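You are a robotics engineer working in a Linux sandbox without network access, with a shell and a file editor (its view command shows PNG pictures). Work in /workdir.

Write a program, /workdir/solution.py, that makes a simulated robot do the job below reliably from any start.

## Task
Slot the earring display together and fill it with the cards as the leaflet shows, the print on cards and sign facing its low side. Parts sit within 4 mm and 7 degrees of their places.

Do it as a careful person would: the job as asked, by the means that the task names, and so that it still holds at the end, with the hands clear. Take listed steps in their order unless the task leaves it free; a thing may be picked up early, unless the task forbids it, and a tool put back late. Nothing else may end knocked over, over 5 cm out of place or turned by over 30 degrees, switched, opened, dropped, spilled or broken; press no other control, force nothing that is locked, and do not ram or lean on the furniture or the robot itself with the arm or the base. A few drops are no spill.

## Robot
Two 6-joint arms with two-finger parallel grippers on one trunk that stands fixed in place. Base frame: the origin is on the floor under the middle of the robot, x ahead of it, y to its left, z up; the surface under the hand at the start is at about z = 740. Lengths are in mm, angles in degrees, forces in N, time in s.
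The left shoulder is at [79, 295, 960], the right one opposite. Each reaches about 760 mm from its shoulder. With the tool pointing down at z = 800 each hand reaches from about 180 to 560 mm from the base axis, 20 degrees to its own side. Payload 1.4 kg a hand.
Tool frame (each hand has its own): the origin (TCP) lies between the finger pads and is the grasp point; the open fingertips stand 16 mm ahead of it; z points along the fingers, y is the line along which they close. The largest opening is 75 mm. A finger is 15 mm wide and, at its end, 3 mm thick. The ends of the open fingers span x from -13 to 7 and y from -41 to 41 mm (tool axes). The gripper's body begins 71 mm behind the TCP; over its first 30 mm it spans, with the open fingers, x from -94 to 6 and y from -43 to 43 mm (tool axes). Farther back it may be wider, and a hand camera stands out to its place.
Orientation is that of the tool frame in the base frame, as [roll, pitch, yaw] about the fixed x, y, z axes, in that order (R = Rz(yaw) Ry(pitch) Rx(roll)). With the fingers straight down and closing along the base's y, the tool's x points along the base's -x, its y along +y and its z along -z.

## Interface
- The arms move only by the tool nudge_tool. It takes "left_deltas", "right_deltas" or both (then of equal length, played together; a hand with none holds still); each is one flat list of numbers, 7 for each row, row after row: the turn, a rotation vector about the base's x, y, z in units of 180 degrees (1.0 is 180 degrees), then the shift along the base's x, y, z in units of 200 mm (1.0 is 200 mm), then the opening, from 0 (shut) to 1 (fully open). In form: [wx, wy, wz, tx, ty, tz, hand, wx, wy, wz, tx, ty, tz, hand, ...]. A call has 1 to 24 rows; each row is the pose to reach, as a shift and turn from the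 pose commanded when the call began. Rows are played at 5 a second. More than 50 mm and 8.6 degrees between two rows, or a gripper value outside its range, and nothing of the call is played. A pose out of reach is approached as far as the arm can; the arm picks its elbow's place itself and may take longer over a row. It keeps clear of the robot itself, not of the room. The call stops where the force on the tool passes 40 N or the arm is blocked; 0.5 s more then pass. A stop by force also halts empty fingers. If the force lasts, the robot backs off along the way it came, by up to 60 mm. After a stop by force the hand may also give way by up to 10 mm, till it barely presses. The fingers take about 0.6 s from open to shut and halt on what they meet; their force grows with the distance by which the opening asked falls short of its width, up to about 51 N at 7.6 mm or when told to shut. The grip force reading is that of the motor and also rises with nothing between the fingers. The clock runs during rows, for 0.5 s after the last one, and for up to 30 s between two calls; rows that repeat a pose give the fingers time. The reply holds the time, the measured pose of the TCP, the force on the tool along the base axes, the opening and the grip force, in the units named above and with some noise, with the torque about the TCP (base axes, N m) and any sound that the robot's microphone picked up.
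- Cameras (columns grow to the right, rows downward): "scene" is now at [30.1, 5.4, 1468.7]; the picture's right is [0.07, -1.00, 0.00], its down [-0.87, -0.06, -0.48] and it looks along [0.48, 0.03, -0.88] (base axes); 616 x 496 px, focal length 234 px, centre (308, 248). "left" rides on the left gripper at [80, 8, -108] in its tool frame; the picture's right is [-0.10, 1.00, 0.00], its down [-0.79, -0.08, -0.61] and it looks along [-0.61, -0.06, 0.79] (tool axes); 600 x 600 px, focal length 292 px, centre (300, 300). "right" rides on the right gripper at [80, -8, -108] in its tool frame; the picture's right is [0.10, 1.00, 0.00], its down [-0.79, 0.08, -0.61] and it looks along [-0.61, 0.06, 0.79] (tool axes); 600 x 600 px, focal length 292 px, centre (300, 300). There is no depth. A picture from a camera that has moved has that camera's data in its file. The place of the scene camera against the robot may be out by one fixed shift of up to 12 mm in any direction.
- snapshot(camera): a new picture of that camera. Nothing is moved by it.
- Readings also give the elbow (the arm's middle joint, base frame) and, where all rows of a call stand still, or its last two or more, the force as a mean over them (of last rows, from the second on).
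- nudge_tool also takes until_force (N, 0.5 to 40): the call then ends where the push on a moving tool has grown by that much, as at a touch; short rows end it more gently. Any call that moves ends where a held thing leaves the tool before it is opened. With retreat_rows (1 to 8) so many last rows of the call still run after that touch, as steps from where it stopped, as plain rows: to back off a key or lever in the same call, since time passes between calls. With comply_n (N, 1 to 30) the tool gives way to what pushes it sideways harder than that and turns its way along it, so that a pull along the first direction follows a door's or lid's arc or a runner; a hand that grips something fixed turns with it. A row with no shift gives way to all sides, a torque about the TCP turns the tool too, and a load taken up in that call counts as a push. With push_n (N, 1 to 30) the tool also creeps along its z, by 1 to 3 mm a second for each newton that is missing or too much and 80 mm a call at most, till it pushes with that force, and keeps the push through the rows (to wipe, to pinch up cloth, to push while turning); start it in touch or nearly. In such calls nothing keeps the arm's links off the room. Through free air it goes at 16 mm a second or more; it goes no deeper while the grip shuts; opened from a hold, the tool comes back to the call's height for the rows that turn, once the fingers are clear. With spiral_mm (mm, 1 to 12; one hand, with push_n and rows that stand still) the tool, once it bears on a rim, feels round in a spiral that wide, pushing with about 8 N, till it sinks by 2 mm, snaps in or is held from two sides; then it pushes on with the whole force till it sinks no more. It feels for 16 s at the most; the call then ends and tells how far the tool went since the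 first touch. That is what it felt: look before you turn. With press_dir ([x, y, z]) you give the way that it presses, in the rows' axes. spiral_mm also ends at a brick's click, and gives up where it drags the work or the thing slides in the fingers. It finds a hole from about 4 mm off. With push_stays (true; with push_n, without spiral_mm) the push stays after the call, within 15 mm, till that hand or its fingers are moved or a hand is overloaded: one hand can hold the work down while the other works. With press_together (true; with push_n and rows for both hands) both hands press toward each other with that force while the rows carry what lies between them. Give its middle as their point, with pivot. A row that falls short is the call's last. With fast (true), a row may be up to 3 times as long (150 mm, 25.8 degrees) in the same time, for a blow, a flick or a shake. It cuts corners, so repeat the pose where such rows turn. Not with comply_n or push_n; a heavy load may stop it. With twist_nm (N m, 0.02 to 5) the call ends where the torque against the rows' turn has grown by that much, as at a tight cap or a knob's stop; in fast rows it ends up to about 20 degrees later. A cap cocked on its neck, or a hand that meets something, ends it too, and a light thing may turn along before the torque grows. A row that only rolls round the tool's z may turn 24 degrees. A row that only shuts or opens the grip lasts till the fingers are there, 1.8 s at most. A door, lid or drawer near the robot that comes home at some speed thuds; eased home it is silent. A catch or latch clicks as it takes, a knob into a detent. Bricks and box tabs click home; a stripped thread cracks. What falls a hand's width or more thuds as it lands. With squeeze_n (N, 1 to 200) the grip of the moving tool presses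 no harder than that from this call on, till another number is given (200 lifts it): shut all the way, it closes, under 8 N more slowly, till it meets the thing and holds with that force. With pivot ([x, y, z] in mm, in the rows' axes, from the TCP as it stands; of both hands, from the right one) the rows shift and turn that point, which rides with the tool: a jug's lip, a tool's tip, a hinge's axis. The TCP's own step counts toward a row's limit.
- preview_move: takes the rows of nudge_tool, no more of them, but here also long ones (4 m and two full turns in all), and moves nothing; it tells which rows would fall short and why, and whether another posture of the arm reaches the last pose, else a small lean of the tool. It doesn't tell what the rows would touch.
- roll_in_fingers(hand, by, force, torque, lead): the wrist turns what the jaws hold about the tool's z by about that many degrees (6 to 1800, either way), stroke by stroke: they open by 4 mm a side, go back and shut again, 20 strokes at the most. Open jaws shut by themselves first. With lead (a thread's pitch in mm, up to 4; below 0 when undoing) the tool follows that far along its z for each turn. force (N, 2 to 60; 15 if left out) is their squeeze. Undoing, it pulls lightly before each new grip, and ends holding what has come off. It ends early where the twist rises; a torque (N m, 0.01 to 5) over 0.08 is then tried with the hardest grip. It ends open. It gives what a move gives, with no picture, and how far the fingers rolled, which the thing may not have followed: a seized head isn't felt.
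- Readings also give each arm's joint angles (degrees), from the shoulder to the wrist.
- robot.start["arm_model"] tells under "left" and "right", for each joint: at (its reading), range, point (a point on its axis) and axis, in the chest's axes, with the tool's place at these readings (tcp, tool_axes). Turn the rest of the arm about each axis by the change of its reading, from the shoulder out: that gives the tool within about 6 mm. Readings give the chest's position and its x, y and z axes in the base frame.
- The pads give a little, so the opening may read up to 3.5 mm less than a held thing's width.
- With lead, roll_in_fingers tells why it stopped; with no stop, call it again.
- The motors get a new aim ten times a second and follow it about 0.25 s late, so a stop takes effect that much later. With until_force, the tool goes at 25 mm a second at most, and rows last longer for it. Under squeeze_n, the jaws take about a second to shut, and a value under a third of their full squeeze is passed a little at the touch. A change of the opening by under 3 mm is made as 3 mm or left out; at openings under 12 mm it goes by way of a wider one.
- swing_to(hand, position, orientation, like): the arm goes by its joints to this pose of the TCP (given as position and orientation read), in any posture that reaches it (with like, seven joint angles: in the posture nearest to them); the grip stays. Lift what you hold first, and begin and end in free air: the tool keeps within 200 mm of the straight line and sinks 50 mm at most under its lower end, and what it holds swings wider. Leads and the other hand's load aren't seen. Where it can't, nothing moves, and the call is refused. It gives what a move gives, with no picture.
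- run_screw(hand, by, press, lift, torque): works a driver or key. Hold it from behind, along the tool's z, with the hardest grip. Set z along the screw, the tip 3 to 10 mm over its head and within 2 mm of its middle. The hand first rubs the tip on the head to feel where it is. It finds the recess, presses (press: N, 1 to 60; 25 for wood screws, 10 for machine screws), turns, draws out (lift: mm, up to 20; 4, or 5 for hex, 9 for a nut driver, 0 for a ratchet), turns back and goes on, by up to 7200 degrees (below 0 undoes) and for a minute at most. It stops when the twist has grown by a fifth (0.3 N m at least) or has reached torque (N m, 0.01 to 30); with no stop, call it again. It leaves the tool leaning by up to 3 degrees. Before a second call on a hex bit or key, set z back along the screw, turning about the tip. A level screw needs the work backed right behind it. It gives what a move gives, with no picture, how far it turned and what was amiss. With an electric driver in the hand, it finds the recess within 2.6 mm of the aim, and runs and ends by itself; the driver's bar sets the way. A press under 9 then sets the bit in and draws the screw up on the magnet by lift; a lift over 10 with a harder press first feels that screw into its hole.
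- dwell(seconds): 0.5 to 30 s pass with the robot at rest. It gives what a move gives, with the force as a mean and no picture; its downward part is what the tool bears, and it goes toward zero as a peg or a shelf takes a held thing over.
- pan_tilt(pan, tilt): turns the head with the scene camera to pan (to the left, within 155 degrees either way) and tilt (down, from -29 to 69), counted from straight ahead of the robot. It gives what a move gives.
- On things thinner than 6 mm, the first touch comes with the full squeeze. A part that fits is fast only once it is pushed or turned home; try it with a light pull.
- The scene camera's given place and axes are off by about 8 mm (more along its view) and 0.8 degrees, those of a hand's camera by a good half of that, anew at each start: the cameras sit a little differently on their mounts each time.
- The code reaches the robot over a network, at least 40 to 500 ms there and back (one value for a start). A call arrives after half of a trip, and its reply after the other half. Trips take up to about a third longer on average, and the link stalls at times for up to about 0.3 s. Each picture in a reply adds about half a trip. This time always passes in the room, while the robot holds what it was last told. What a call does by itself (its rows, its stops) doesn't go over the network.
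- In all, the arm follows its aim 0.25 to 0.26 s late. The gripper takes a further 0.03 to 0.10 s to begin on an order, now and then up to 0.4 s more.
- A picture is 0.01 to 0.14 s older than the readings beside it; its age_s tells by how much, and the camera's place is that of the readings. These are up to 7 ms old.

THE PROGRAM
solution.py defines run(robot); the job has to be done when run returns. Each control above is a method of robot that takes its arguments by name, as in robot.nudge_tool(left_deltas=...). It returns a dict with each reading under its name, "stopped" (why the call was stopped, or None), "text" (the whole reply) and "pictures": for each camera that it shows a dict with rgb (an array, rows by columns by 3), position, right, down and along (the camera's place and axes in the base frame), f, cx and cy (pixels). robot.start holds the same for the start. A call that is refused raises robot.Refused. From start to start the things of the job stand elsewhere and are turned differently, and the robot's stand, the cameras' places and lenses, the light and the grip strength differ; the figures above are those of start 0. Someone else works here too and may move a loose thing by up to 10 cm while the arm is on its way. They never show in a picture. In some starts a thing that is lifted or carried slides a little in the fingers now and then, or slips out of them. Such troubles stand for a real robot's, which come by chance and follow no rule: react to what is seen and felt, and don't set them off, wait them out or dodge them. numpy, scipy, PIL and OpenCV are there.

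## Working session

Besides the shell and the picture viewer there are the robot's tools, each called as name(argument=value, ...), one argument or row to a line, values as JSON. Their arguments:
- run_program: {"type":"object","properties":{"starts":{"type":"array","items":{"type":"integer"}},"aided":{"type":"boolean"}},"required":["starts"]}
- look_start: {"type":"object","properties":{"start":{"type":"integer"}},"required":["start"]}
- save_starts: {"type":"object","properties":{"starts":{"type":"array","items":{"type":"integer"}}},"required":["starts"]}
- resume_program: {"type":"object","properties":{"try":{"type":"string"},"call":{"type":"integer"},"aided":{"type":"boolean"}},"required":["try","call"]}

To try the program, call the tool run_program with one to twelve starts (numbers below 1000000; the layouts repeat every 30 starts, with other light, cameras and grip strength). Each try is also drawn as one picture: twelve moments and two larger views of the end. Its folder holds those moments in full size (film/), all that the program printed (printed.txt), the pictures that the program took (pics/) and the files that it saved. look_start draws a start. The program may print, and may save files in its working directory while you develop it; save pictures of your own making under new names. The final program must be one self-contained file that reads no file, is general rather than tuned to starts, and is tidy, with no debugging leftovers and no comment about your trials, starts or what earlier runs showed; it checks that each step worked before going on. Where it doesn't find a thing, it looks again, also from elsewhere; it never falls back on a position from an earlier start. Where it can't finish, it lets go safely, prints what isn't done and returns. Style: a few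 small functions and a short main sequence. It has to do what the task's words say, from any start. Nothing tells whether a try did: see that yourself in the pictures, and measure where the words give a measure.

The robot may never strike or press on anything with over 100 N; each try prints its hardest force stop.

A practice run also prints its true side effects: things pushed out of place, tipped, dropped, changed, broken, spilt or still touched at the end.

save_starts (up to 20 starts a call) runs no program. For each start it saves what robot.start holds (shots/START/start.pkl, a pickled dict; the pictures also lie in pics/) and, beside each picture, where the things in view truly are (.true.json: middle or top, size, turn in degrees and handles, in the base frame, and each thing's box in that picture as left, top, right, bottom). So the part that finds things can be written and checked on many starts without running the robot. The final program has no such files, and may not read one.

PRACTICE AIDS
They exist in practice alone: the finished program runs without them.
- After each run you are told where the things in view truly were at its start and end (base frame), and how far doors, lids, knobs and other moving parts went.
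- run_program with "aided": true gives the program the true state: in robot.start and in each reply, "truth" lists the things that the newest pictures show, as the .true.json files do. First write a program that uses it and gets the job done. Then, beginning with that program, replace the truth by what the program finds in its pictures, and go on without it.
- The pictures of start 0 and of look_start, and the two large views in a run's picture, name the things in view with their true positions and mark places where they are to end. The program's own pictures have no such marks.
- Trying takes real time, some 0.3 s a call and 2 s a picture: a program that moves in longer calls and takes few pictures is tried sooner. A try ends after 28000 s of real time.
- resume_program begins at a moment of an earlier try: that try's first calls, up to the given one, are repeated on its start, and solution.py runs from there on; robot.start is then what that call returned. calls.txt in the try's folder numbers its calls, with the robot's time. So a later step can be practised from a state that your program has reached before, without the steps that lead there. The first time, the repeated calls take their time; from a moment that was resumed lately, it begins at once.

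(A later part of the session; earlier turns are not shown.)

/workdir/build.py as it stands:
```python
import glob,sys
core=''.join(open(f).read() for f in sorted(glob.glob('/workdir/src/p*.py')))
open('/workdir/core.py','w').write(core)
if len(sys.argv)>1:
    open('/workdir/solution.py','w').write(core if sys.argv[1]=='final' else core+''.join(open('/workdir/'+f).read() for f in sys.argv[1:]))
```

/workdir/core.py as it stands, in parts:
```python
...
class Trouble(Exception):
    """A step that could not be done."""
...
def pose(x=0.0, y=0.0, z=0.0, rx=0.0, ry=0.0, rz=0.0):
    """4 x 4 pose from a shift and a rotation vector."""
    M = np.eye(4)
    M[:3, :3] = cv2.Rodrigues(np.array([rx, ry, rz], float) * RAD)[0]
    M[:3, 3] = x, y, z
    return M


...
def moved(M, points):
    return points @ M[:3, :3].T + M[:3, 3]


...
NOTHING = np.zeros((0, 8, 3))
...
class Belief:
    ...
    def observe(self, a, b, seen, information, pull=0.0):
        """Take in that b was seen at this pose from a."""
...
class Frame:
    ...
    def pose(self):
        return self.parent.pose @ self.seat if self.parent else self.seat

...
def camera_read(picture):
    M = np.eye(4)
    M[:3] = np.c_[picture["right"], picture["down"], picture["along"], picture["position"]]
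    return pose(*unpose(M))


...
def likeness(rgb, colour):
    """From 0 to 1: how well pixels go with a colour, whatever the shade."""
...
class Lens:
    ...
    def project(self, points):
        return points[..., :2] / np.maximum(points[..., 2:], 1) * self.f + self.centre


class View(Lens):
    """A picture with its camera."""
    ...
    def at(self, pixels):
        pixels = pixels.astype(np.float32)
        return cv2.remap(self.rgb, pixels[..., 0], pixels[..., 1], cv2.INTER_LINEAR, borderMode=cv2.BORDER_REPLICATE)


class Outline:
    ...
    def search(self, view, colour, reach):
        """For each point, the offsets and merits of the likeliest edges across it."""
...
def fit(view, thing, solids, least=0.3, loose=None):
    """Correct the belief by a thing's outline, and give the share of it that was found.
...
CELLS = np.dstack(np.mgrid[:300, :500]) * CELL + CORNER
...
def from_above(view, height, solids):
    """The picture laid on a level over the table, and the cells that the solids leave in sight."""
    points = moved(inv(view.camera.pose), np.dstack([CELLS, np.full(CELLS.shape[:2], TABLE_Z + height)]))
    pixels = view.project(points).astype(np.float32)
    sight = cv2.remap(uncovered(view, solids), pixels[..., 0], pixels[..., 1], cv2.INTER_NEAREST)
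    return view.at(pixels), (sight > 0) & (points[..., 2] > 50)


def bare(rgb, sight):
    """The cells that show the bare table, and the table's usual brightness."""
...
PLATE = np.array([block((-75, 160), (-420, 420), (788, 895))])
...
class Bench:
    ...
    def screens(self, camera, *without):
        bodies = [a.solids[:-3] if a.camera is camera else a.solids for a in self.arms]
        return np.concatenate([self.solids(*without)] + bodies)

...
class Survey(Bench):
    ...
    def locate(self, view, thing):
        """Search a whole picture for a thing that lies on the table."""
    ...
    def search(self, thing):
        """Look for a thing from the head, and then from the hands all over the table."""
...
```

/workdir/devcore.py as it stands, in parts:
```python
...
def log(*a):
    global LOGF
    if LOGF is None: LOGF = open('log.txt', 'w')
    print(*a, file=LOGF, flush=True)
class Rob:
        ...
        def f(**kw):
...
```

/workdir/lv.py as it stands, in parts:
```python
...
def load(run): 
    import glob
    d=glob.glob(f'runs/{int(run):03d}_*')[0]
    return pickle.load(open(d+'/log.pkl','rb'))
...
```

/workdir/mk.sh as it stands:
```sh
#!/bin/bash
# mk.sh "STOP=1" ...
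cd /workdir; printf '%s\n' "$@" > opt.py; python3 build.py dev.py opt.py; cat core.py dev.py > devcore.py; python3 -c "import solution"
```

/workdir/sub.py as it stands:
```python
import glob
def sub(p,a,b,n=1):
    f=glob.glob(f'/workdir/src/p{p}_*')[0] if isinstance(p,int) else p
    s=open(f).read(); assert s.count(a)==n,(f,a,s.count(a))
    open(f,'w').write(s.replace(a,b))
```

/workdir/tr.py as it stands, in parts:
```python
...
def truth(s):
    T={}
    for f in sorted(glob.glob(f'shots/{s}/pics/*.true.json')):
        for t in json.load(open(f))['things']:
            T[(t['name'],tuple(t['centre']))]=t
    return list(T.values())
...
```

View /workdir/runs/043_start139/film.png

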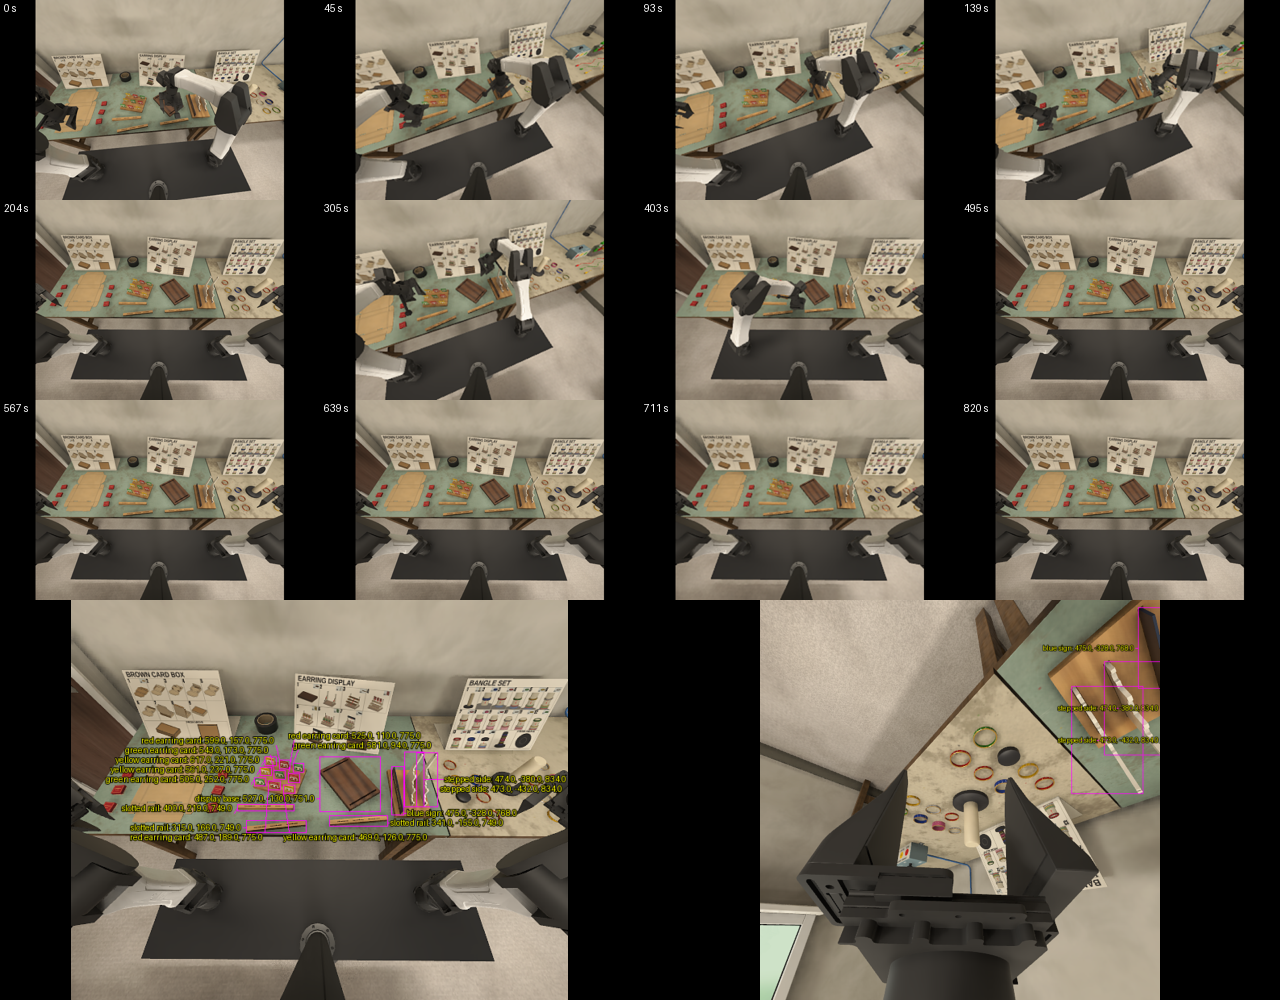

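```bash
cd /workdir && sed -n '1,22p;178,275p' src/p3_vision.py; mkdir -p keep139 && cp runs/043_start139/pics/0[0-4]*_scene.* keep139/; rm -rf runs/043_*/pics; ./mk.sh STOP=2
```

```text
# ---------------------------------------------------------------- finding edges in pictures

# log(red / green), log(blue / green), and how far from these a colour may be
COLOURS = {"wood": (0.25, -0.42, 0.25), "walnut": (0.25, -0.22, 0.25), "white": (0.08, -0.13, 0.18),
           "red": (1.0, -0.15, 0.55), "yellow": (0.22, -1.1, 0.5), "green": (-0.42, -0.65, 0.4),
           "blue": (-0.05, 0.15, 0.3), "black": (0.06, -0.1, 0.3), "table": (-0.12, -0.10, 0.16)}
CARD_COLOURS = ("red", "yellow", "green")


def likeness(rgb, colour):
    """From 0 to 1: how well pixels go with a colour, whatever the shade."""
    red, blue, room = COLOURS[colour]
    logs = np.log(np.maximum(rgb, 0) + 6)
    off = ((logs[..., 0] - logs[..., 1] - red) ** 2 + (logs[..., 2] - logs[..., 1] - blue) ** 2) / room ** 2
    like = 1 / (1 + off ** 2)
    if colour in ("black", "white"):
        bright = np.clip((rgb[..., 1] - 55) / 30, 0, 1)
        like *= bright if colour == "white" else 1 - bright
    return like

CELLS = np.dstack(np.mgrid[:300, :500]) * CELL + CORNER


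def cell_of(points):
    index = np.clip(np.round((points[..., :2] - CORNER) / CELL).astype(int), 0, np.array(CELLS.shape[:2]) - 1)
    return index[..., 0], index[..., 1]


def grown(mask, size):
    cells = 2 * int(abs(size) / CELL) + 1
    disc = cv2.getStructuringElement(cv2.MORPH_ELLIPSE, (cells, cells))
    return (cv2.dilate if size > 0 else cv2.erode)(mask.astype(np.float32), disc)


def uncovered(view, solids):
    """The pixels that none of the solids covers."""
    mask = np.ones(view.rgb.shape[:2], np.uint8)
    for corners in moved(inv(view.camera.pose), solids):
        if corners[:, 2].min() > 5:
            cv2.fillConvexPoly(mask, cv2.convexHull(view.project(corners).round().astype(np.int32)), 0)
    return mask


def from_above(view, height, solids):
    """The picture laid on a level over the table, and the cells that the solids leave in sight."""
    points = moved(inv(view.camera.pose), np.dstack([CELLS, np.full(CELLS.shape[:2], TABLE_Z + height)]))
    pixels = view.project(points).astype(np.float32)
    sight = cv2.remap(uncovered(view, solids), pixels[..., 0], pixels[..., 1], cv2.INTER_NEAREST)
    return view.at(pixels), (sight > 0) & (points[..., 2] > 50)


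def bare(rgb, sight):
    """The cells that show the bare table, and the table's usual brightness."""
    logs = np.log(cv2.blur(rgb, (2, 2)) + 6)
    looks = logs - logs[..., 1:2] * (1, 0, 1)
    weight = sight * likeness(rgb, "table") * (norm(CELLS - (430, 0), axis=2) < 400)
    usual = np.median(looks[weight >= 0.6 * weight.max()], 0)
    return (abs(looks - usual) < (0.07, 0.45, 0.1)).all(2), np.exp(usual[1]) - 6


def candidates(view, thing, solids, count=5):
    """The likeliest places on the table of a block of this thing's size and colour."""
    length, width, height = thing.shape.size
    rgb, sight = from_above(view, height, solids)
    table, brightness = bare(rgb, sight)
    shade = rgb[..., 1] / brightness
    like = likeness(rgb, thing.colour) * np.clip((0.9 - shade if thing.colour == "walnut" else shade - 0.45) / 0.25, 0, 1)
    signed = (np.where(table, -1, like) * sight).astype(np.float32)
    reach = int(np.hypot(length, width) / 2 / CELL) + 8
    offsets = np.dstack(np.mgrid[-reach:reach + 1, -reach:reach + 1]) * CELL
    yaws, scores = np.arange(0, 180, 3), []
    for yaw in yaws:
        outside = (abs(offsets @ pose(rz=yaw)[:2, :2]) - (length / 2, width / 2)).max(2)
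        inside, ring = (outside < -1) & (outside > -30), (outside > 4) & (outside < 16)
        kernel = (inside / inside.sum() - ring / ring.sum()).astype(np.float32)
        scores.append(cv2.filter2D(signed, -1, kernel, borderType=cv2.BORDER_CONSTANT))
    best, turn, places = np.max(scores, 0), np.argmax(scores, 0), []
    for _ in range(count):
        at = np.unravel_index(best.argmax(), best.shape)
        if best[at] > 0.5:
            places.append((best[at], pose(*CELLS[at], rz=yaws[turn[at]])))
        best[norm(CELLS - CELLS[at], axis=2) < 0.5 * width + 15] = 0
    return places


def lay_of_land(view, known):
    """Where the table is free to lay things on, and how high unknown things may stand on it and beside it."""
    rgb, sight = from_above(view, 0, known)
    free = np.maximum(grown(grown(bare(rgb, sight)[0], -4), 4), grown(~sight & (abs(CELLS[..., 1]) < 650), 7))
    labels, stats = cv2.connectedComponentsWithStats(grown(grown(free, 13), -13).astype(np.uint8))[1:3]
    free = labels == 1 + stats[1:, cv2.CC_STAT_AREA].argmax()
    eye = view.camera.pose[:3, 3]
    standing, heights = ~free, np.zeros(free.shape)
    for height in range(20, 301, 20):
        heights[standing] = height
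        standing = standing & ~free[cell_of(eye[:2] + (CELLS - eye[:2]) / (1 - height / (eye[2] - TABLE_Z)))]
    broad = grown(grown(free, -25), 25) > 0
    front = np.percentile(CELLS[broad.argmax(0), 0, 0][broad.any(0)], 50)
    middle = CELLS[..., 1][broad & (CELLS[..., 0] < front + 150)]
    beside = np.maximum(middle.min() - CELLS[..., 1], CELLS[..., 1] - middle.max())
    heights = np.where(beside > -50, np.minimum(heights, np.clip(1.5 * beside - 50, 30, 220)), heights)
    heights = np.minimum(heights, np.maximum(0.5 * CELLS[..., 0], 200))
    heights[CELLS[..., 0] < front + 45] = 0
    return free, TABLE_Z + grown(heights, 7)


# ---------------------------------------------------------------- finding a part that has fallen

def balanced(rgb, table):
    """A picture without its colour cast, judged by pixels that show the table."""
    if len(table) < 200:
        return rgb
    logs = np.log(table + 6)
    cast = np.median(logs - logs[:, 1:2], 0) - (COLOURS["table"][0], 0, COLOURS["table"][1])
    return (rgb + 6) * np.exp(-np.clip(cast, -0.2, 0.2), dtype=np.float32) - 6


def skyline(solids):
```

run_program(
  starts=[139],
)

```text
start 139: the program ran to its end; ended at 808 s after 240 calls; force stops 0; side effects: none; picture: runs/044_start139/film.png
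truly, at the start (base frame, mm): display base middle [527.0, -130.0, 751.0], turned -147.0 degrees; stepped side middle [474.0, -380.0, 834.0], turned -91.0 degrees; stepped side middle [473.0, -432.0, 834.0], turned -91.0 degrees; slotted rail middle [315.0, 166.0, 749.0], turned 97.0 degrees; slotted rail middle [341.0, -155.0, 749.0], turned -85.0 degrees; slotted rail middle [400.0, 219.0, 749.0], turned 90.0 degrees; green earring card middle [543.0, 173.0, 775.0], turned -106.0 degrees; green earring card middle [505.0, 252.0, 775.0], turned -106.0 degrees; green earring card middle [581.0, 94.0, 775.0], turned -106.0 degrees; yellow earring card middle [469.0, 126.0, 775.0], turned -106.0 degrees; yellow earring card middle [617.0, 221.0, 775.0], turned -106.0 degrees; yellow earring card middle [561.0, 237.0, 775.0], turned -106.0 degrees; red earring card middle [599.0, 157.0, 775.0], turned -106.0 degrees; red earring card middle [525.0, 110.0, 775.0], turned -106.0 degrees; red earring card middle [487.0, 189.0, 775.0], turned -106.0 degrees; blue sign middle [475.0, -328.0, 768.0], turned 179.0 degrees
truly, at the end (base frame, mm): display base middle [527.0, -130.0, 751.0], turned -147.0 degrees; stepped side middle [474.0, -380.0, 834.0], turned -91.0 degrees; stepped side middle [473.0, -432.0, 834.0], turned -91.0 degrees; slotted rail middle [315.0, 166.0, 749.0], turned 97.0 degrees; slotted rail middle [341.0, -155.0, 749.0], turned -85.0 degrees; slotted rail middle [400.0, 219.0, 749.0], turned 90.0 degrees; green earring card middle [543.0, 173.0, 775.0], turned -106.0 degrees; green earring card middle [505.0, 252.0, 775.0], turned -106.0 degrees; green earring card middle [581.0, 94.0, 775.0], turned -106.0 degrees; yellow earring card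 middle [469.0, 126.0, 775.0], turned -106.0 degrees; yellow earring card middle [617.0, 221.0, 775.0], turned -106.0 degrees; yellow earring card middle [561.0, 237.0, 775.0], turned -106.0 degrees; red earring card middle [599.0, 157.0, 775.0], turned -106.0 degrees; red earring card middle [525.0, 110.0, 775.0], turned -106.0 degrees; red earring card middle [487.0, 189.0, 775.0], turned -106.0 degrees; blue sign middle [475.0, -328.0, 768.0], turned 179.0 degrees
FAILED in 1 Trouble('there is no room to put a rail aside')
```

```bash
cd /workdir && cp final_043.py solution.py; grep -v " go " runs/044_start139/log.txt | cut -c1-150 | head -60; echo ...; grep -n "TROUBLE\|^STEP\|choose_path\|locate.*True" runs/044_start139/log.txt | cut -c1-130 | head -50
```

```text
STEP 0 survey call 0 t 0 real 0 cpu 0
 5 t12 locate base True [541.7 -129.4 -147.2]
 5 t12 locate holder of the sides True [489.1 -379.1 -1.4]
 5 t12 locate card holder False [0.0 0.0 -90.0]
 7 t15 locate card holder False [0.0 0.0 -90.0]
 9 t17 locate card holder False [0.0 0.0 -90.0]
 11 t20 locate card holder False [0.0 0.0 -90.0]
 15 t31 look left base85 stand77 side41 side63 sign77
 15 t31 locate card holder False [0.0 0.0 -90.0]
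 18 t37 look left base81 stand66 side0 side35 sign57
 18 t37 locate card holder False [0.0 0.0 -90.0]
 22 t49 look right base72 stand69 side66 side42 sign60
 22 t49 locate card holder False [0.0 0.0 -90.0]
 25 t56 look left base78 stand59 side39 side40 sign57
 25 t56 locate card holder False [0.0 0.0 -90.0]
 29 t66 look left 
 29 t66 locate card holder False [0.0 0.0 -90.0]
 32 t72 look right stand66 base71 side58 side55 sign52
 32 t72 locate card holder False [0.0 0.0 -90.0]
 35 t79 look left 
 35 t79 locate card holder False [0.0 0.0 -90.0]
 37 t82 look right stand65 base70 side57 side55 sign53
 37 t82 locate card holder False [0.0 0.0 -90.0]
  TROUBLE the card holder is nowhere to be seen
  RECOVER 37 None
 47 t104 look scene base57 stand66 side45 side47 sign0
 47 t104 locate card holder False [0.0 0.0 -90.0]
 49 t106 locate card holder False [0.0 0.0 -90.0]
 51 t108 locate card holder False [0.0 0.0 -90.0]
 53 t110 locate card holder False [0.0 0.0 -90.0]
 57 t122 look left base80 stand61 side62 sign50
 57 t122 locate card holder False [0.0 0.0 -90.0]
 60 t130 look left base64 stand62 side0 side0 sign58
 60 t130 locate card holder False [0.0 0.0 -90.0]
 64 t140 look right base70 stand54 side57 sign48 side69
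 64 t140 locate card holder False [0.0 0.0 -90.0]
 67 t148 look left base81 stand54 side43 side42 sign59
 67 t148 locate card holder False [0.0 0.0 -90.0]
 71 t158 look left base40 stand54 side31 side31 sign49
 71 t158 locate card holder False [0.0 0.0 -90.0]
 75 t170 look right stand71 base65 side55 side51 sign64
 75 t170 locate card holder False [0.0 0.0 -90.0]
 78 t177 look left base69 stand62
 78 t177 locate card holder True [550.0 168.8 -105.9]
 78 t177 locate rail True [267.1 -282.7 75.2]
 78 t177 locate rail True [353.8 28.5 76.5]
 78 t177 locate rail False [0.0 0.0 90.0]
 84 t195 locate rail True [320.7 163.7 96.3]
STEP 0 survey call 84 t 195.4 real 107 cpu 29
 86 t197 locate base True [531.0 -134.6 -147.1]
 86 t197 locate holder of the sides True [477.8 -382.5 -1.2]
 86 t197 locate card holder False [550.0 169.0 -105.9]
 88 t200 locate card holder False [550.0 169.0 -105.9]
 90 t202 locate card holder False [550.0 169.0 -105.9]
 92 t205 locate card holder False [550.0 169.0 -105.9]
 96 t216 look left base80 stand77 rail0 rail0 rail71 side40 side57 sign88
 96 t216 locate card holder False [550.0 169.0 -105.9]
 99 t224 look left base90 holder80 rail0 rail77
 99 t224 locate card holder False [549.2 170.4 -105.9]
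 103 t236 look right base71 stand67 rail0 side70 side43 sign50
...
1:STEP 0 survey call 0 t 0 real 0 cpu 0
4: 5 t12 locate base True [541.7 -129.4 -147.2]
5: 5 t12 locate holder of the sides True [489.1 -379.1 -1.4]
33:  TROUBLE the card holder is nowhere to be seen
62: 78 t177 locate card holder True [550.0 168.8 -105.9]
63: 78 t177 locate rail True [267.1 -282.7 75.2]
64: 78 t177 locate rail True [353.8 28.5 76.5]
68: 84 t195 locate rail True [320.7 163.7 96.3]
69:STEP 0 survey call 84 t 195.4 real 107 cpu 29
70: 86 t197 locate base True [531.0 -134.6 -147.1]
71: 86 t197 locate holder of the sides True [477.8 -382.5 -1.2]
99: 120 t274 locate card holder True [549.6 169.8 -105.9]
100: 120 t274 locate rail True [266.7 -281.1 75.3]
101: 120 t274 locate rail True [353.4 30.6 76.5]
122: 157 t366 locate rail True [319.3 165.5 96.5]
123:STEP 1 set_base call 159 t 368.0 real 197 cpu 50
127: 159 t368 choose_path [456.6 -98.8 -89.3] n17 rails1 cpu6
134: 168 t404 locate rail True [343.5 -158.6 95.1]
137:  TROUBLE the rail is out of reach
140: 174 t411 locate rail True [404.1 218.4 89.5]
141:STEP 1 set_base call 174 t 411.1 real 226 cpu 63
146:  TROUBLE there is no room to put a rail aside
149:STEP 1 set_base call 180 t 447.1 real 368 cpu 192
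154:  TROUBLE there is no room to put a rail aside
157:STEP 1 set_base call 186 t 483.0 real 567 cpu 374
162:  TROUBLE there is no room to put a rail aside
165:STEP 1 set_base call 192 t 519.2 real 733 cpu 525
170:  TROUBLE there is no room to put a rail aside
173:STEP 1 set_base call 198 t 555.2 real 881 cpu 659
178:  TROUBLE there is no room to put a rail aside
181:STEP 1 set_base call 204 t 591.1 real 998 cpu 762
186:  TROUBLE there is no room to put a rail aside
189:STEP 1 set_base call 210 t 627.0 real 1180 cpu 928
194:  TROUBLE there is no room to put a rail aside
197:STEP 1 set_base call 216 t 663.1 real 1326 cpu 1056
202:  TROUBLE there is no room to put a rail aside
205:STEP 1 set_base call 222 t 699.1 real 1533 cpu 1246
210:  TROUBLE there is no room to put a rail aside
213:STEP 1 set_base call 228 t 735.0 real 1682 cpu 1379
218:  TROUBLE there is no room to put a rail aside
221:STEP 1 set_base call 234 t 771.0 real 1854 cpu 1535
226:  TROUBLE there is no room to put a rail aside
```

View /workdir/keep139/006_scene.png

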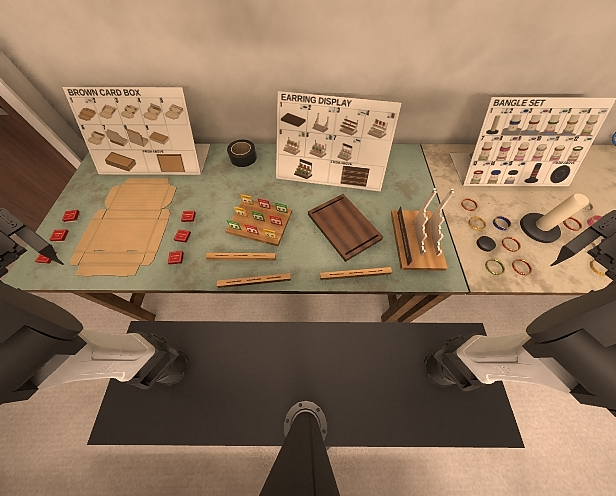

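save_starts(
  starts=[139,500,501,502,503,504,505,506,507,508,509,510,511,512,513,514,515,516,517,518],
)

```text
shots/139: start.pkl, pics/000_scene.true.json, pics/000_right.true.json, pics/000_left.true.json
shots/500: start.pkl, pics/000_scene.true.json, pics/000_right.true.json, pics/000_left.true.json
shots/501: start.pkl, pics/000_scene.true.json, pics/000_right.true.json, pics/000_left.true.json
shots/502: start.pkl, pics/000_scene.true.json, pics/000_right.true.json, pics/000_left.true.json
shots/503: start.pkl, pics/000_scene.true.json, pics/000_right.true.json, pics/000_left.true.json
shots/504: start.pkl, pics/000_scene.true.json, pics/000_right.true.json, pics/000_left.true.json
shots/505: start.pkl, pics/000_scene.true.json, pics/000_right.true.json, pics/000_left.true.json
shots/506: start.pkl, pics/000_scene.true.json, pics/000_right.true.json, pics/000_left.true.json
shots/507: start.pkl, pics/000_scene.true.json, pics/000_right.true.json, pics/000_left.true.json
shots/508: start.pkl, pics/000_scene.true.json, pics/000_right.true.json, pics/000_left.true.json
shots/509: start.pkl, pics/000_scene.true.json, pics/000_right.true.json, pics/000_left.true.json
shots/510: start.pkl, pics/000_scene.true.json, pics/000_right.true.json, pics/000_left.true.json
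shots/511: start.pkl, pics/000_scene.true.json, pics/000_right.true.json, pics/000_left.true.json
shots/512: start.pkl, pics/000_scene.true.json, pics/000_right.true.json, pics/000_left.true.json
shots/513: start.pkl, pics/000_scene.true.json, pics/000_right.true.json, pics/000_left.true.json
shots/514: start.pkl, pics/000_scene.true.json, pics/000_right.true.json, pics/000_left.true.json
shots/515: start.pkl, pics/000_scene.true.json, pics/000_right.true.json, pics/000_left.true.json
shots/516: start.pkl, pics/000_scene.true.json, pics/000_right.true.json, pics/000_left.true.json
shots/517: start.pkl, pics/000_scene.true.json, pics/000_right.true.json, pics/000_left.true.json
shots/518: start.pkl, pics/000_scene.true.json, pics/000_right.true.json, pics/000_left.true.json
```

save_starts(
  starts=[519,520,521,522,523,524,525,526,527,528,529,530,531,532,533,534,535,536,537,538],
)

```text
shots/519: start.pkl, pics/000_scene.true.json, pics/000_right.true.json, pics/000_left.true.json
shots/520: start.pkl, pics/000_scene.true.json, pics/000_right.true.json, pics/000_left.true.json
shots/521: start.pkl, pics/000_scene.true.json, pics/000_right.true.json, pics/000_left.true.json
shots/522: start.pkl, pics/000_scene.true.json, pics/000_right.true.json, pics/000_left.true.json
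shots/523: start.pkl, pics/000_scene.true.json, pics/000_right.true.json, pics/000_left.true.json
shots/524: start.pkl, pics/000_scene.true.json, pics/000_right.true.json, pics/000_left.true.json
shots/525: start.pkl, pics/000_scene.true.json, pics/000_right.true.json, pics/000_left.true.json
shots/526: start.pkl, pics/000_scene.true.json, pics/000_right.true.json, pics/000_left.true.json
shots/527: start.pkl, pics/000_scene.true.json, pics/000_right.true.json, pics/000_left.true.json
shots/528: start.pkl, pics/000_scene.true.json, pics/000_right.true.json, pics/000_left.true.json
shots/529: start.pkl, pics/000_scene.true.json, pics/000_right.true.json, pics/000_left.true.json
shots/530: start.pkl, pics/000_scene.true.json, pics/000_right.true.json, pics/000_left.true.json
shots/531: start.pkl, pics/000_scene.true.json, pics/000_right.true.json, pics/000_left.true.json
shots/532: start.pkl, pics/000_scene.true.json, pics/000_right.true.json, pics/000_left.true.json
shots/533: start.pkl, pics/000_scene.true.json, pics/000_right.true.json, pics/000_left.true.json
shots/534: start.pkl, pics/000_scene.true.json, pics/000_right.true.json, pics/000_left.true.json
shots/535: start.pkl, pics/000_scene.true.json, pics/000_right.true.json, pics/000_left.true.json
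shots/536: start.pkl, pics/000_scene.true.json, pics/000_right.true.json, pics/000_left.true.json
shots/537: start.pkl, pics/000_scene.true.json, pics/000_right.true.json, pics/000_left.true.json
shots/538: start.pkl, pics/000_scene.true.json, pics/000_right.true.json, pics/000_left.true.json
```

save_starts(
  starts=[539,540,541,542,543,544,545,546,547,548,549,550,551,552,553,554,555,556,557,558],
)

```text
shots/539: start.pkl, pics/000_scene.true.json, pics/000_right.true.json, pics/000_left.true.json
shots/540: start.pkl, pics/000_scene.true.json, pics/000_right.true.json, pics/000_left.true.json
shots/541: start.pkl, pics/000_scene.true.json, pics/000_right.true.json, pics/000_left.true.json
shots/542: start.pkl, pics/000_scene.true.json, pics/000_right.true.json, pics/000_left.true.json
shots/543: start.pkl, pics/000_scene.true.json, pics/000_right.true.json, pics/000_left.true.json
shots/544: start.pkl, pics/000_scene.true.json, pics/000_right.true.json, pics/000_left.true.json
shots/545: start.pkl, pics/000_scene.true.json, pics/000_right.true.json, pics/000_left.true.json
shots/546: start.pkl, pics/000_scene.true.json, pics/000_right.true.json, pics/000_left.true.json
shots/547: start.pkl, pics/000_scene.true.json, pics/000_right.true.json, pics/000_left.true.json
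shots/548: start.pkl, pics/000_scene.true.json, pics/000_right.true.json, pics/000_left.true.json
shots/549: start.pkl, pics/000_scene.true.json, pics/000_right.true.json, pics/000_left.true.json
shots/550: start.pkl, pics/000_scene.true.json, pics/000_right.true.json, pics/000_left.true.json
shots/551: start.pkl, pics/000_scene.true.json, pics/000_right.true.json, pics/000_left.true.json
shots/552: start.pkl, pics/000_scene.true.json, pics/000_right.true.json, pics/000_left.true.json
shots/553: start.pkl, pics/000_scene.true.json, pics/000_right.true.json, pics/000_left.true.json
shots/554: start.pkl, pics/000_scene.true.json, pics/000_right.true.json, pics/000_left.true.json
shots/555: start.pkl, pics/000_scene.true.json, pics/000_right.true.json, pics/000_left.true.json
shots/556: start.pkl, pics/000_scene.true.json, pics/000_right.true.json, pics/000_left.true.json
shots/557: start.pkl, pics/000_scene.true.json, pics/000_right.true.json, pics/000_left.true.json
shots/558: start.pkl, pics/000_scene.true.json, pics/000_right.true.json, pics/000_left.true.json
```

```bash
cd /workdir && sed -n '24,43p;74,92p;283,303p' src/p3_vision.py; cat tr.py | head -30; ls shots | wc -l; ls shots/139 shots/139/pics; grep -n "View(\|balanced\|likeness" src/*.py | cut -c1-140
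```

```text
class Lens:
    def __init__(self, f=292.0, cx=300.0, cy=300.0):
        self.f, self.centre = f, np.array([cx, cy]) - 0.5

    def project(self, points):
        return points[..., :2] / np.maximum(points[..., 2:], 1) * self.f + self.centre


class View(Lens):
    """A picture with its camera."""

    def __init__(self, picture, camera):
        super().__init__(picture["f"], picture["cx"], picture["cy"])
        self.camera, self.rgb = camera, cv2.GaussianBlur(picture["rgb"].astype(np.float32), (0, 0), 0.5)

    def at(self, pixels):
        pixels = pixels.astype(np.float32)
        return cv2.remap(self.rgb, pixels[..., 0], pixels[..., 1], cv2.INTER_LINEAR, borderMode=cv2.BORDER_REPLICATE)


    def search(self, view, colour, reach):
        """For each point, the offsets and merits of the likeliest edges across it."""
        steps = np.arange(-reach - 3, reach + 3.1, 0.5)
        pixels = self.pixels[:, None] + steps[:, None] * self.across[:, None]
        along = (self.across[:, ::-1] * (-1, 1))[:, None]
        rgb = (view.at(pixels - along) + view.at(pixels) + view.at(pixels + along)) / 3
        slope = norm(rgb[:, 6:-4] - rgb[:, 4:-6], axis=2)
        like = likeness(rgb, colour)
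        inner, outer = np.maximum(like[:, 2:-10], like[:, :-12]), like[:, 10:-2]
        left, peak, right = slope[:, :-2], slope[:, 1:-1], slope[:, 2:]
        inner, outer = inner[:, :peak.shape[1]], outer[:, :peak.shape[1]]
        contrast = (peak / (rgb[:, 6:-6].mean(2) + 30)) ** 2
        merit = contrast / (contrast + 0.07 ** 2) * ((peak > left) & (peak >= right))
        merit *= 0.1 + 0.9 * inner * np.where(self.crease[:, None], outer, 1 - 0.3 * outer)
        offsets = steps[6:-6] + 0.25 * (left - right) / np.minimum(left - 2 * peak + right, -1e-6)
        best = np.argsort(-merit, axis=1)[:, :2 + int(reach // 8)]
        return np.take_along_axis(offsets, best, 1), np.take_along_axis(merit, best, 1)


class Clue:
    """Where a picture shows a part's colour in front of known things of other colours, and how far it sees there."""

    def __init__(self, view, colour, solids, alike, ground):
        self.lens, self.camera = view, view.camera.pose
        eye, rays = self.camera[:3, 3], self.rays(*np.mgrid[2:view.rgb.shape[0]:4, 2:view.rgb.shape[1]:4])
        solids = np.concatenate([solids, [block((-999, 2000), (-2000, 2000), (0, TABLE_Z))]])
        self.depth = 1500 * np.array([depths(eye, eye + 1500 * row, solids) for row in rays])
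        ends = eye + rays * self.depth[..., None]
        known = np.where(ends[..., 2] < TABLE_Z + 3, ground[cell_of(ends)], ends[..., 2] < TABLE_Z + 130)
        known &= (self.depth < 1400) & (ends[..., 0] > PLATE[..., 0].max() + 10)
        rgb = balanced(view.rgb, view.rgb[2::4, 2::4][known & (ends[..., 2] < TABLE_Z + 3)])
        rival = np.max([likeness(rgb, other) for other in ("table", "wood", "walnut") if other != colour], 0)
        signed = np.tanh(4 * (likeness(rgb, colour) - np.maximum(rival, 0.35)))
        if colour in CARD_COLOURS:
            signed = np.maximum(signed, 1.3 * likeness(rgb, "white") - 1)
        if colour == "blue":  # dark and glossy: at a glancing view it mirrors what it stands on
            signed = np.maximum(signed, -np.clip(rgb[..., 1] / 30 - 1.7, 0, 1))
        signed = np.minimum(signed, cv2.resize(known.astype(np.float32), signed.shape[::-1]))
        self.signed = np.pad((signed * cv2.erode(uncovered(view, alike), np.ones((3, 3))))[1:-1, 1:-1], 1)

import json,glob,sys
def truth(s):
    T={}
    for f in sorted(glob.glob(f'shots/{s}/pics/*.true.json')):
        for t in json.load(open(f))['things']:
            T[(t['name'],tuple(t['centre']))]=t
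    return list(T.values())
if __name__=='__main__':
  for s in list(range(32))+[60]:
    T=truth(s)
    print(s,' | '.join(f"{t['name'].split()[-1] if 'sign' not in t['name'] else t['name']} {int(t['centre'][0])},{int(t['centre'][1])} y{int(t['yaw'])}" for t in T if 'earring' not in t['name']), sum('earring' in t['name'] for t in T))
  print({(t['name'],tuple(t['size']),t['centre'][2],t['tilt']) for s in range(30) for t in truth(s)})
93
shots/139:
pics
start.pkl

shots/139/pics:
000_left.json
000_left.png
000_left.true.json
000_right.json
000_right.png
000_right.true.json
000_scene.json
000_scene.png
000_scene.true.json
src/p3_vision.py:12:def likeness(rgb, colour):
src/p3_vision.py:32:class View(Lens):
src/p3_vision.py:81:        like = likeness(rgb, colour)
src/p3_vision.py:213:    weight = sight * likeness(rgb, "table") * (norm(CELLS - (430, 0), axis=2) < 400)
src/p3_vision.py:224:    like = likeness(rgb, thing.colour) * np.clip((0.9 - shade if thing.colour == "walnut" else shade - 0.45) / 0.25, 0,
src/p3_vision.py:266:def balanced(rgb, table):
src/p3_vision.py:294:        rgb = balanced(view.rgb, view.rgb[2::4, 2::4][known & (ends[..., 2] < TABLE_Z + 3)])
src/p3_vision.py:295:        rival = np.max([likeness(rgb, other) for other in ("table", "wood", "walnut") if other != colour], 0)
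src/p3_vision.py:296:        signed = np.tanh(4 * (likeness(rgb, colour) - np.maximum(rival, 0.35)))
src/p3_vision.py:298:            signed = np.maximum(signed, 1.3 * likeness(rgb, "white") - 1)
src/p5_bench.py:31:            fit(View(robot.start["pictures"][arm.name], arm.camera), arm.fingers, NOTHING)
src/p5_bench.py:60:            return View(self.robot.snapshot(camera=arm.name)["pictures"][arm.name], arm.camera)
src/p5_bench.py:63:        return View(picture, self.head)
src/p6_survey.py:98:            tints.append([likeness(view.at(pixels[None])[0], colour) @ (seen * area) for colour in CARD_COLOURS])
```

```bash
cd /workdir && cat > cast.py <<'E'
import pickle, glob, sys
from core import *
from tr import truth
np.set_printoptions(precision=2, suppress=True, linewidth=200)
class Cam:
    def __init__(s, p): s.pose = camera_read(p)
def chroma(rgb):
    l = np.log(rgb + 6); return (l - l[..., 1:2])[..., ::2]
R = []
for d in sorted(glob.glob('shots/*/start.pkl'), key=lambda f: int(f.split('/')[1])):
    s = int(d.split('/')[1]); st = pickle.load(open(d, 'rb')); T = truth(s); row = [s]
    for cam in ('scene', 'left', 'right'):
        p = st['pictures'][cam]; v = View(p, Cam(p))
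        rgb, sight = from_above(v, 0, PLATE)
        near = norm(CELLS - (430, 0), axis=2) < 400
        c = chroma(cv2.blur(rgb, (2, 2)))
        w = sight * likeness(rgb, 'table') * near
        old = np.median(c[w >= .6 * w.max()], 0)
        ok = sight & near & (rgb[..., 1] > 50); m = old
        for _ in range(8): m = c[ok & (norm((c - m) / (.07, .1), axis=2) < 1)].mean(0)
        def of(name, h):
            P = np.concatenate([moved(pose(*t['centre'][:2], 740 + h, rz=t['yaw']), np.mgrid[-90:91:5, -1:2, :1].reshape(3, -1).T) for t in T if name in t['name']])
            px = v.project(moved(inv(v.camera.pose), P)); k = (abs(px - v.centre) < v.centre).all(1)
            q = v.at(px[None])[0][k]; q = q[(chroma(q)[:, 0] - m[0] > .2)]
            return np.median(chroma(q), 0) if len(q) > 15 else [np.nan] * 2
        row += [*old, *m, *of('rail', 12), *of('base', 18)]
    R.append(row)
R = np.array(R); np.save('v/cast.npy', R)
for k, cam in enumerate(('scene', 'left', 'right')):
    A = R[:, 1 + 8 * k:9 + 8 * k]
    print(cam, 'old,mode,rail,base mean', np.nanmean(A, 0), 'sd', np.nanstd(A, 0))
    print('   rail-mode', np.nanmean(A[:, 4:6] - A[:, 2:4], 0), np.nanstd(A[:, 4:6] - A[:, 2:4], 0), 'base-mode', np.nanmean(A[:, 6:8] - A[:, 2:4], 0), np.nanstd(A[:, 6:8] - A[:, 2:4], 0))
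    o = np.argsort(-norm(A[:, 2:4] - np.nanmean(A[:, 2:4], 0), axis=1))[:5]
    for i in list(o) + [np.argmax(R[:, 0] == 139)]: print('   ', int(R[i, 0]), A[i])
E
python3 build.py; OMP_NUM_THREADS=1 python3 cast.py 2>&1 | grep -v Warn
```

```text
scene old,mode,rail,base mean [-0.08 -0.12 -0.08 -0.12  0.23 -0.36  0.26 -0.2 ] sd [0.03 0.04 0.04 0.04 0.05 0.06 0.05 0.04]
   rail-mode [ 0.31 -0.24] [0.04 0.06] base-mode [ 0.34 -0.08] [0.03 0.03]
    139 [ 0.06 -0.23  0.07 -0.26   nan   nan  0.36 -0.29]
    527 [ 0.03 -0.23  0.05 -0.24  0.33 -0.58  0.36 -0.28]
    552 [ 0.03 -0.19  0.04 -0.19  0.39 -0.47  0.4  -0.27]
    502 [-0.17 -0.06 -0.17 -0.06  0.16 -0.28  0.18 -0.15]
    9 [ 0.01 -0.16  0.01 -0.16  0.27 -0.32  0.34 -0.21]
    139 [ 0.06 -0.23  0.07 -0.26   nan   nan  0.36 -0.29]
left old,mode,rail,base mean [-0.08 -0.11 -0.08 -0.11  0.24 -0.37  0.29 -0.22] sd [0.03 0.04 0.04 0.04 0.04 0.06 0.04 0.04]
   rail-mode [ 0.32 -0.25] [0.03 0.04] base-mode [ 0.37 -0.11] [0.03 0.03]
    18 [ 0.01 -0.22  0.02 -0.22  0.36 -0.5   0.39 -0.32]
    6 [-0.01 -0.19  0.   -0.19   nan   nan  0.38 -0.28]
    508 [-0.05 -0.07 -0.01 -0.03   nan   nan  0.24 -0.2 ]
    525 [-0.02 -0.19 -0.01 -0.19   nan   nan  0.34 -0.3 ]
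    29 [-0.01 -0.18 -0.01 -0.18  0.3  -0.43  0.33 -0.24]
    139 [-0.05 -0.18 -0.04 -0.18  0.29 -0.49   nan   nan]
right old,mode,rail,base mean [-0.08 -0.11 -0.08 -0.12  0.24 -0.37  0.28 -0.22] sd [0.03 0.03 0.03 0.04 0.04 0.04 0.04 0.04]
   rail-mode [ 0.32 -0.26] [0.02 0.03] base-mode [ 0.37 -0.1 ] [0.02 0.03]
    558 [-0.14  0.   -0.13  0.04  0.09 -0.28  0.12 -0.09]
    139 [-0.02 -0.2  -0.01 -0.21  0.29 -0.47  0.35 -0.29]
    508 [-0.15 -0.03 -0.16 -0.04  0.17 -0.28  0.21 -0.14]
    6 [-0.02 -0.18 -0.01 -0.18  0.3  -0.44  0.34 -0.26]
    537 [-0.11 -0.05 -0.15 -0.06  0.19 -0.29  0.23 -0.18]
    139 [-0.02 -0.2  -0.01 -0.21  0.29 -0.47  0.35 -0.29]
```

```bash
cd /workdir && cat > ed.py <<'E'
from sub import sub
sub(3, '''    """A picture with its camera."""

    def __init__(self, picture, camera):
        super().__init__(picture["f"], picture["cx"], picture["cy"])
        self.camera, self.rgb = camera, cv2.GaussianBlur(picture["rgb"].astype(np.float32), (0, 0), 0.5)
''', '''    """A picture with its camera, less a colour cast."""

    def __init__(self, picture, camera, cast=0.0):
        super().__init__(picture["f"], picture["cx"], picture["cy"])
        self.camera, self.rgb = camera, without(cast, cv2.GaussianBlur(picture["rgb"].astype(np.float32), (0, 0), 0.5))
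''')
sub(3, '''class Lens:
''', '''def without(cast, rgb):
    """Pixels rid of a colour cast, which is given as logarithms."""
    return (rgb + 6) * np.exp(-np.clip(cast, -0.25, 0.25), dtype=np.float32) - 6


class Lens:
''')
sub(3, '''    return (rgb + 6) * np.exp(-np.clip(cast, -0.2, 0.2), dtype=np.float32) - 6
''', '''    return without(cast, rgb)
''')
sub(3, '''    """The cells that show the bare table, and the table's usual brightness."""''', '''    """The cells that show the bare table, and the logarithms of its usual red share, brightness and blue share."""''')
sub(3, '''.all(2), np.exp(usual[1]) - 6

''', '''.all(2), usual


def colour_cast(picture, camera, solids):
    """The cast that the light and a camera give to its pictures, judged by the table in one of them."""
    cast = np.zeros(3)
    for _ in range(3):
        cast += (bare(*from_above(View(picture, camera, cast), 0, solids))[1] - PLAIN_TABLE) * (1, 0, 1)
    return cast

''')
sub(3, '''    table, brightness = bare(rgb, sight)
    shade = rgb[..., 1] / brightness
''', '''    table, usual = bare(rgb, sight)
    shade = rgb[..., 1] / (np.exp(usual[1]) - 6)
''')
sub(3, '''CARD_COLOURS = (''', '''PLAIN_TABLE = (-0.08, 0, -0.12)
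CARD_COLOURS = (''')
sub(5, '''        for arm in self.arms:
            self.belief.observe(self.table, arm, inv(self.table.pose) @ arm.pose, np.diag([0.06, 0.06, 0.06, 0, 0, 0]))
            fit(View(robot.start["pictures"][arm.name], arm.camera), arm.fingers, NOTHING)
''', '''        pictures = robot.start["pictures"]
        self.head.local = camera_read(pictures["scene"])
        self.casts = {name: colour_cast(pictures[name], camera, self.screens(camera))
                      for name, camera in [("scene", self.head)] + [(arm.name, arm.camera) for arm in self.arms]}
        for arm in self.arms:
            self.belief.observe(self.table, arm, inv(self.table.pose) @ arm.pose, np.diag([0.06, 0.06, 0.06, 0, 0, 0]))
            fit(View(pictures[arm.name], arm.camera, self.casts[arm.name]), arm.fingers, NOTHING)
''')
sub(5, '''["pictures"][arm.name], arm.camera)
        picture''', '''["pictures"][arm.name], arm.camera, self.casts[arm.name])
        picture''')
sub(5, "        return View(picture, self.head)\n", "        return View(picture, self.head, self.casts[\"scene\"])\n")
sub(6, '''            if not self.locate(overview, thing):
                self.search(thing)
        missing''', '''            if not self.locate(overview, thing):
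                self.search(thing)
                overview = self.overview(0)
        missing''')
sub(6, '''            self.search(rail)
        self.free, self.heights = lay''', '''            self.search(rail)

    def chart(self):
        """Map the free table, once all parts on it are known."""
        self.free, self.heights = lay''')
sub(8, '''                self.search(thing)
        for part in self.astray''', '''                self.search(thing)
                view = self.overview(0)
        for part in self.astray''')
sub(9, '''its front towards the robot."""
''', '''its front towards the robot."""
        self.chart()
''')
sub(9, '''        raise Trouble("there is no room to put a rail aside")''', '''        self.site = None
        raise Trouble("there is no room to put a rail aside")''')
E
python3 ed.py; grep -n "without" src/*.py | cut -c1-120; cat fake.py | head -60
```

```text
src/p1_geometry.py:48:    """The pose without its lean."""
src/p3_vision.py:25:def without(cast, rgb):
src/p3_vision.py:43:        self.camera, self.rgb = camera, without(cast, cv2.GaussianBlur(picture["rgb"].astype(np.floa
src/p3_vision.py:281:    """A picture without its colour cast, judged by pixels that show the table."""
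src/p3_vision.py:286:    return without(cast, rgb)
src/p5_bench.py:40:    def solids(self, *without):
src/p5_bench.py:41:        standing = [t.solids for t in self.things if t not in without and t.parent not in self.arms]
src/p5_bench.py:44:    def clearance(self, arm, without=(), extra=NOTHING, alone=False):
src/p5_bench.py:46:        fixed = np.concatenate([self.solids(*without), extra])
src/p5_bench.py:69:    def screens(self, camera, *without):
src/p5_bench.py:71:        return np.concatenate([self.solids(*without)] + bodies)
src/p7_handling.py:163:        """The best of some plans, counting the room for the hand at both ends, with and without 
from devcore import *
import devcore
from tr import truth
from multiprocessing import Pool
class Fake:
    class Refused(Exception): pass
    def __init__(s,S): s.start=S;s.p={n:pose_read(S,n) for n in('left','right')};s.n=0;s.t=0
    def pan_tilt(s,**k): pass
    def nudge_tool(s,**k):
        n='left' if 'left_deltas' in k else 'right';R=np.reshape(k[n+'_deltas'],(-1,7));s.n+=1;s.t+=len(R)/5+.8
        D=np.diff(np.r_[np.zeros((1,7)),R],axis=0);assert norm(D[:,3:6],axis=1).max()<.25
        r=R[-1];M=s.p[n].copy();M[:3,:3]=pose(0,0,0,*r[:3]*180)[:3,:3]@M[:3,:3];M[:3,3]+=r[3:6]*200;s.p[n]=M
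        from scipy.spatial.transform import Rotation as Ro
        return {n+'_position':M[:3,3],n+'_orientation':Ro.from_matrix(M[:3,:3]).as_euler('xyz',True),n+'_gripper_width':r[6]*75,n+'_force':[0,0,0],'stopped':None,'text':''}
Arm.FRICTION=Arm.FRICTION*0
class D(Display):
    def view(s,arm=None): s.robot.n+=1;return None
    def look(s,v): return {t:.8 for t in s.things}
    def insert(s,arm,part,seat):
        log('J3',int(arm.joints(seat.pose@inv(part.seat))[2]),part.name);arm.follow([arm.joints(seat.pose@inv(part.seat))]);s.robot.t+=20
Arm.alight=lambda s,tool,up:(s.follow([s.joints(tool)]),setattr(s,'errs',1))
_grip=Arm.grip
def grip(s,o,*a):
    _grip(s,o,*a)
    if o==0 and 'part' in sys._getframe(1).f_locals: s.opening=s.asked=sys._getframe(1).f_locals['part'].handle.width
Arm.grip=grip
def make(st):
    S=pickle.load(open(f'shots/{st}/start.pkl','rb'));T=truth(st);d=D(Fake(S));get=lambda k:[t for t in T if k in t['name']]
    P=lambda t,dy=0:pose(*t['centre'][:2],0,rz=t['yaw']+dy)
    cs=get('earring card');H=P(cs[0]);c=np.mean([t['centre'] for t in cs],0);H[:2,3]=c[:2];assert len(cs)==9
    rails=get('rail')+[dict(centre=[171,-57],yaw=-89)]
    for t,M in zip([d.base,d.stand,d.holder]+d.rails,[P(get('base')[0]),P(max(get('stepped'),key=lambda t:t['centre'][1]),90),H@pose(0,3.4)]+[P(r) for r in rails]):
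        t.put(d.table,M,LYING);d.things+=d.group(t)
    for c in d.cards: c.colour=min(cs,key=lambda t:norm(c.pose[:2,3]-t['centre'][:2]))['name'].split()[0];c.name=c.colour+' card'
    p=S['pictures']['scene'];d.head.local=camera_read(p);ys=d.stand.pose[1,3]
    free,H=lay_of_land(View(p,d.head),np.concatenate([d.solids()[1:],d.left.solids,d.right.solids]))
    broad=grown(grown(free,-25),25)>0;front=np.median(CELLS[broad.argmax(0),0,0][broad.any(0)&(abs(CELLS[0,:,1])<450)]);front=min(front,min(t.solids[...,0].min() for t in d.things)-5);log('front',front)
    box=(CELLS[...,0]>=front)&(CELLS[...,0]<max(560,d.base.solids[...,0].max()+10))&(CELLS[...,1]>ys-130)&(CELLS[...,1]<d.holder.pose[1,3]+220)
    free[CELLS[...,1]<ys-130]=False;d.free=free|box;d.heights=np.where(box,740,np.minimum(H,np.where(CELLS[...,0]<600,800,1040)));d.margin=FREE;d.edge=front;d.park();return d
def minj(L):
    return sorted(int(l.split()[1]) for l in L.split('\n') if l.startswith('J3'))[:4]
def one(st):
    devcore.LOGF=open(f'v/fake{st}.txt','w');d=make(st);t0=time.process_time();fails=[]
    for f,*a in ([(d.set_base,),(d.set_sides,),(d.set_rails,)]+[(d.set_cards,c) for c in CARD_COLOURS]+[(d.set_sign,),(d.check,)])[:LAST]:
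        name=str(a and 'card');log('STEP',name)
        try: f(*a)
        except Trouble as e:
            fails.append(f'{name}: {e}');open(f'v/fake{st}.z','wb').write(dumps(d.__dict__))
            if 'card' not in name or any(x.held for x in d.arms): break
    L=open(f'v/fake{st}.txt').read()
    return f"{st} site{fmt(unpose(d.base.pose)[[0,1,5]])} t{d.robot.t:.0f} cpu{time.process_time()-t0:.0f} hauls{L.count('hauling')} aside{L.count('close_on rail')-3} cards{L.count('card True')} drawn{fmt(d.drawn)} minJ3 {minj(L)} {fails}"
LAST=99
if __name__=='__main__':
    with Pool(2) as p:
        for r in p.imap(one,[int(a) for a in sys.argv[1:]] or range(30)): print(r,flush=True)
```

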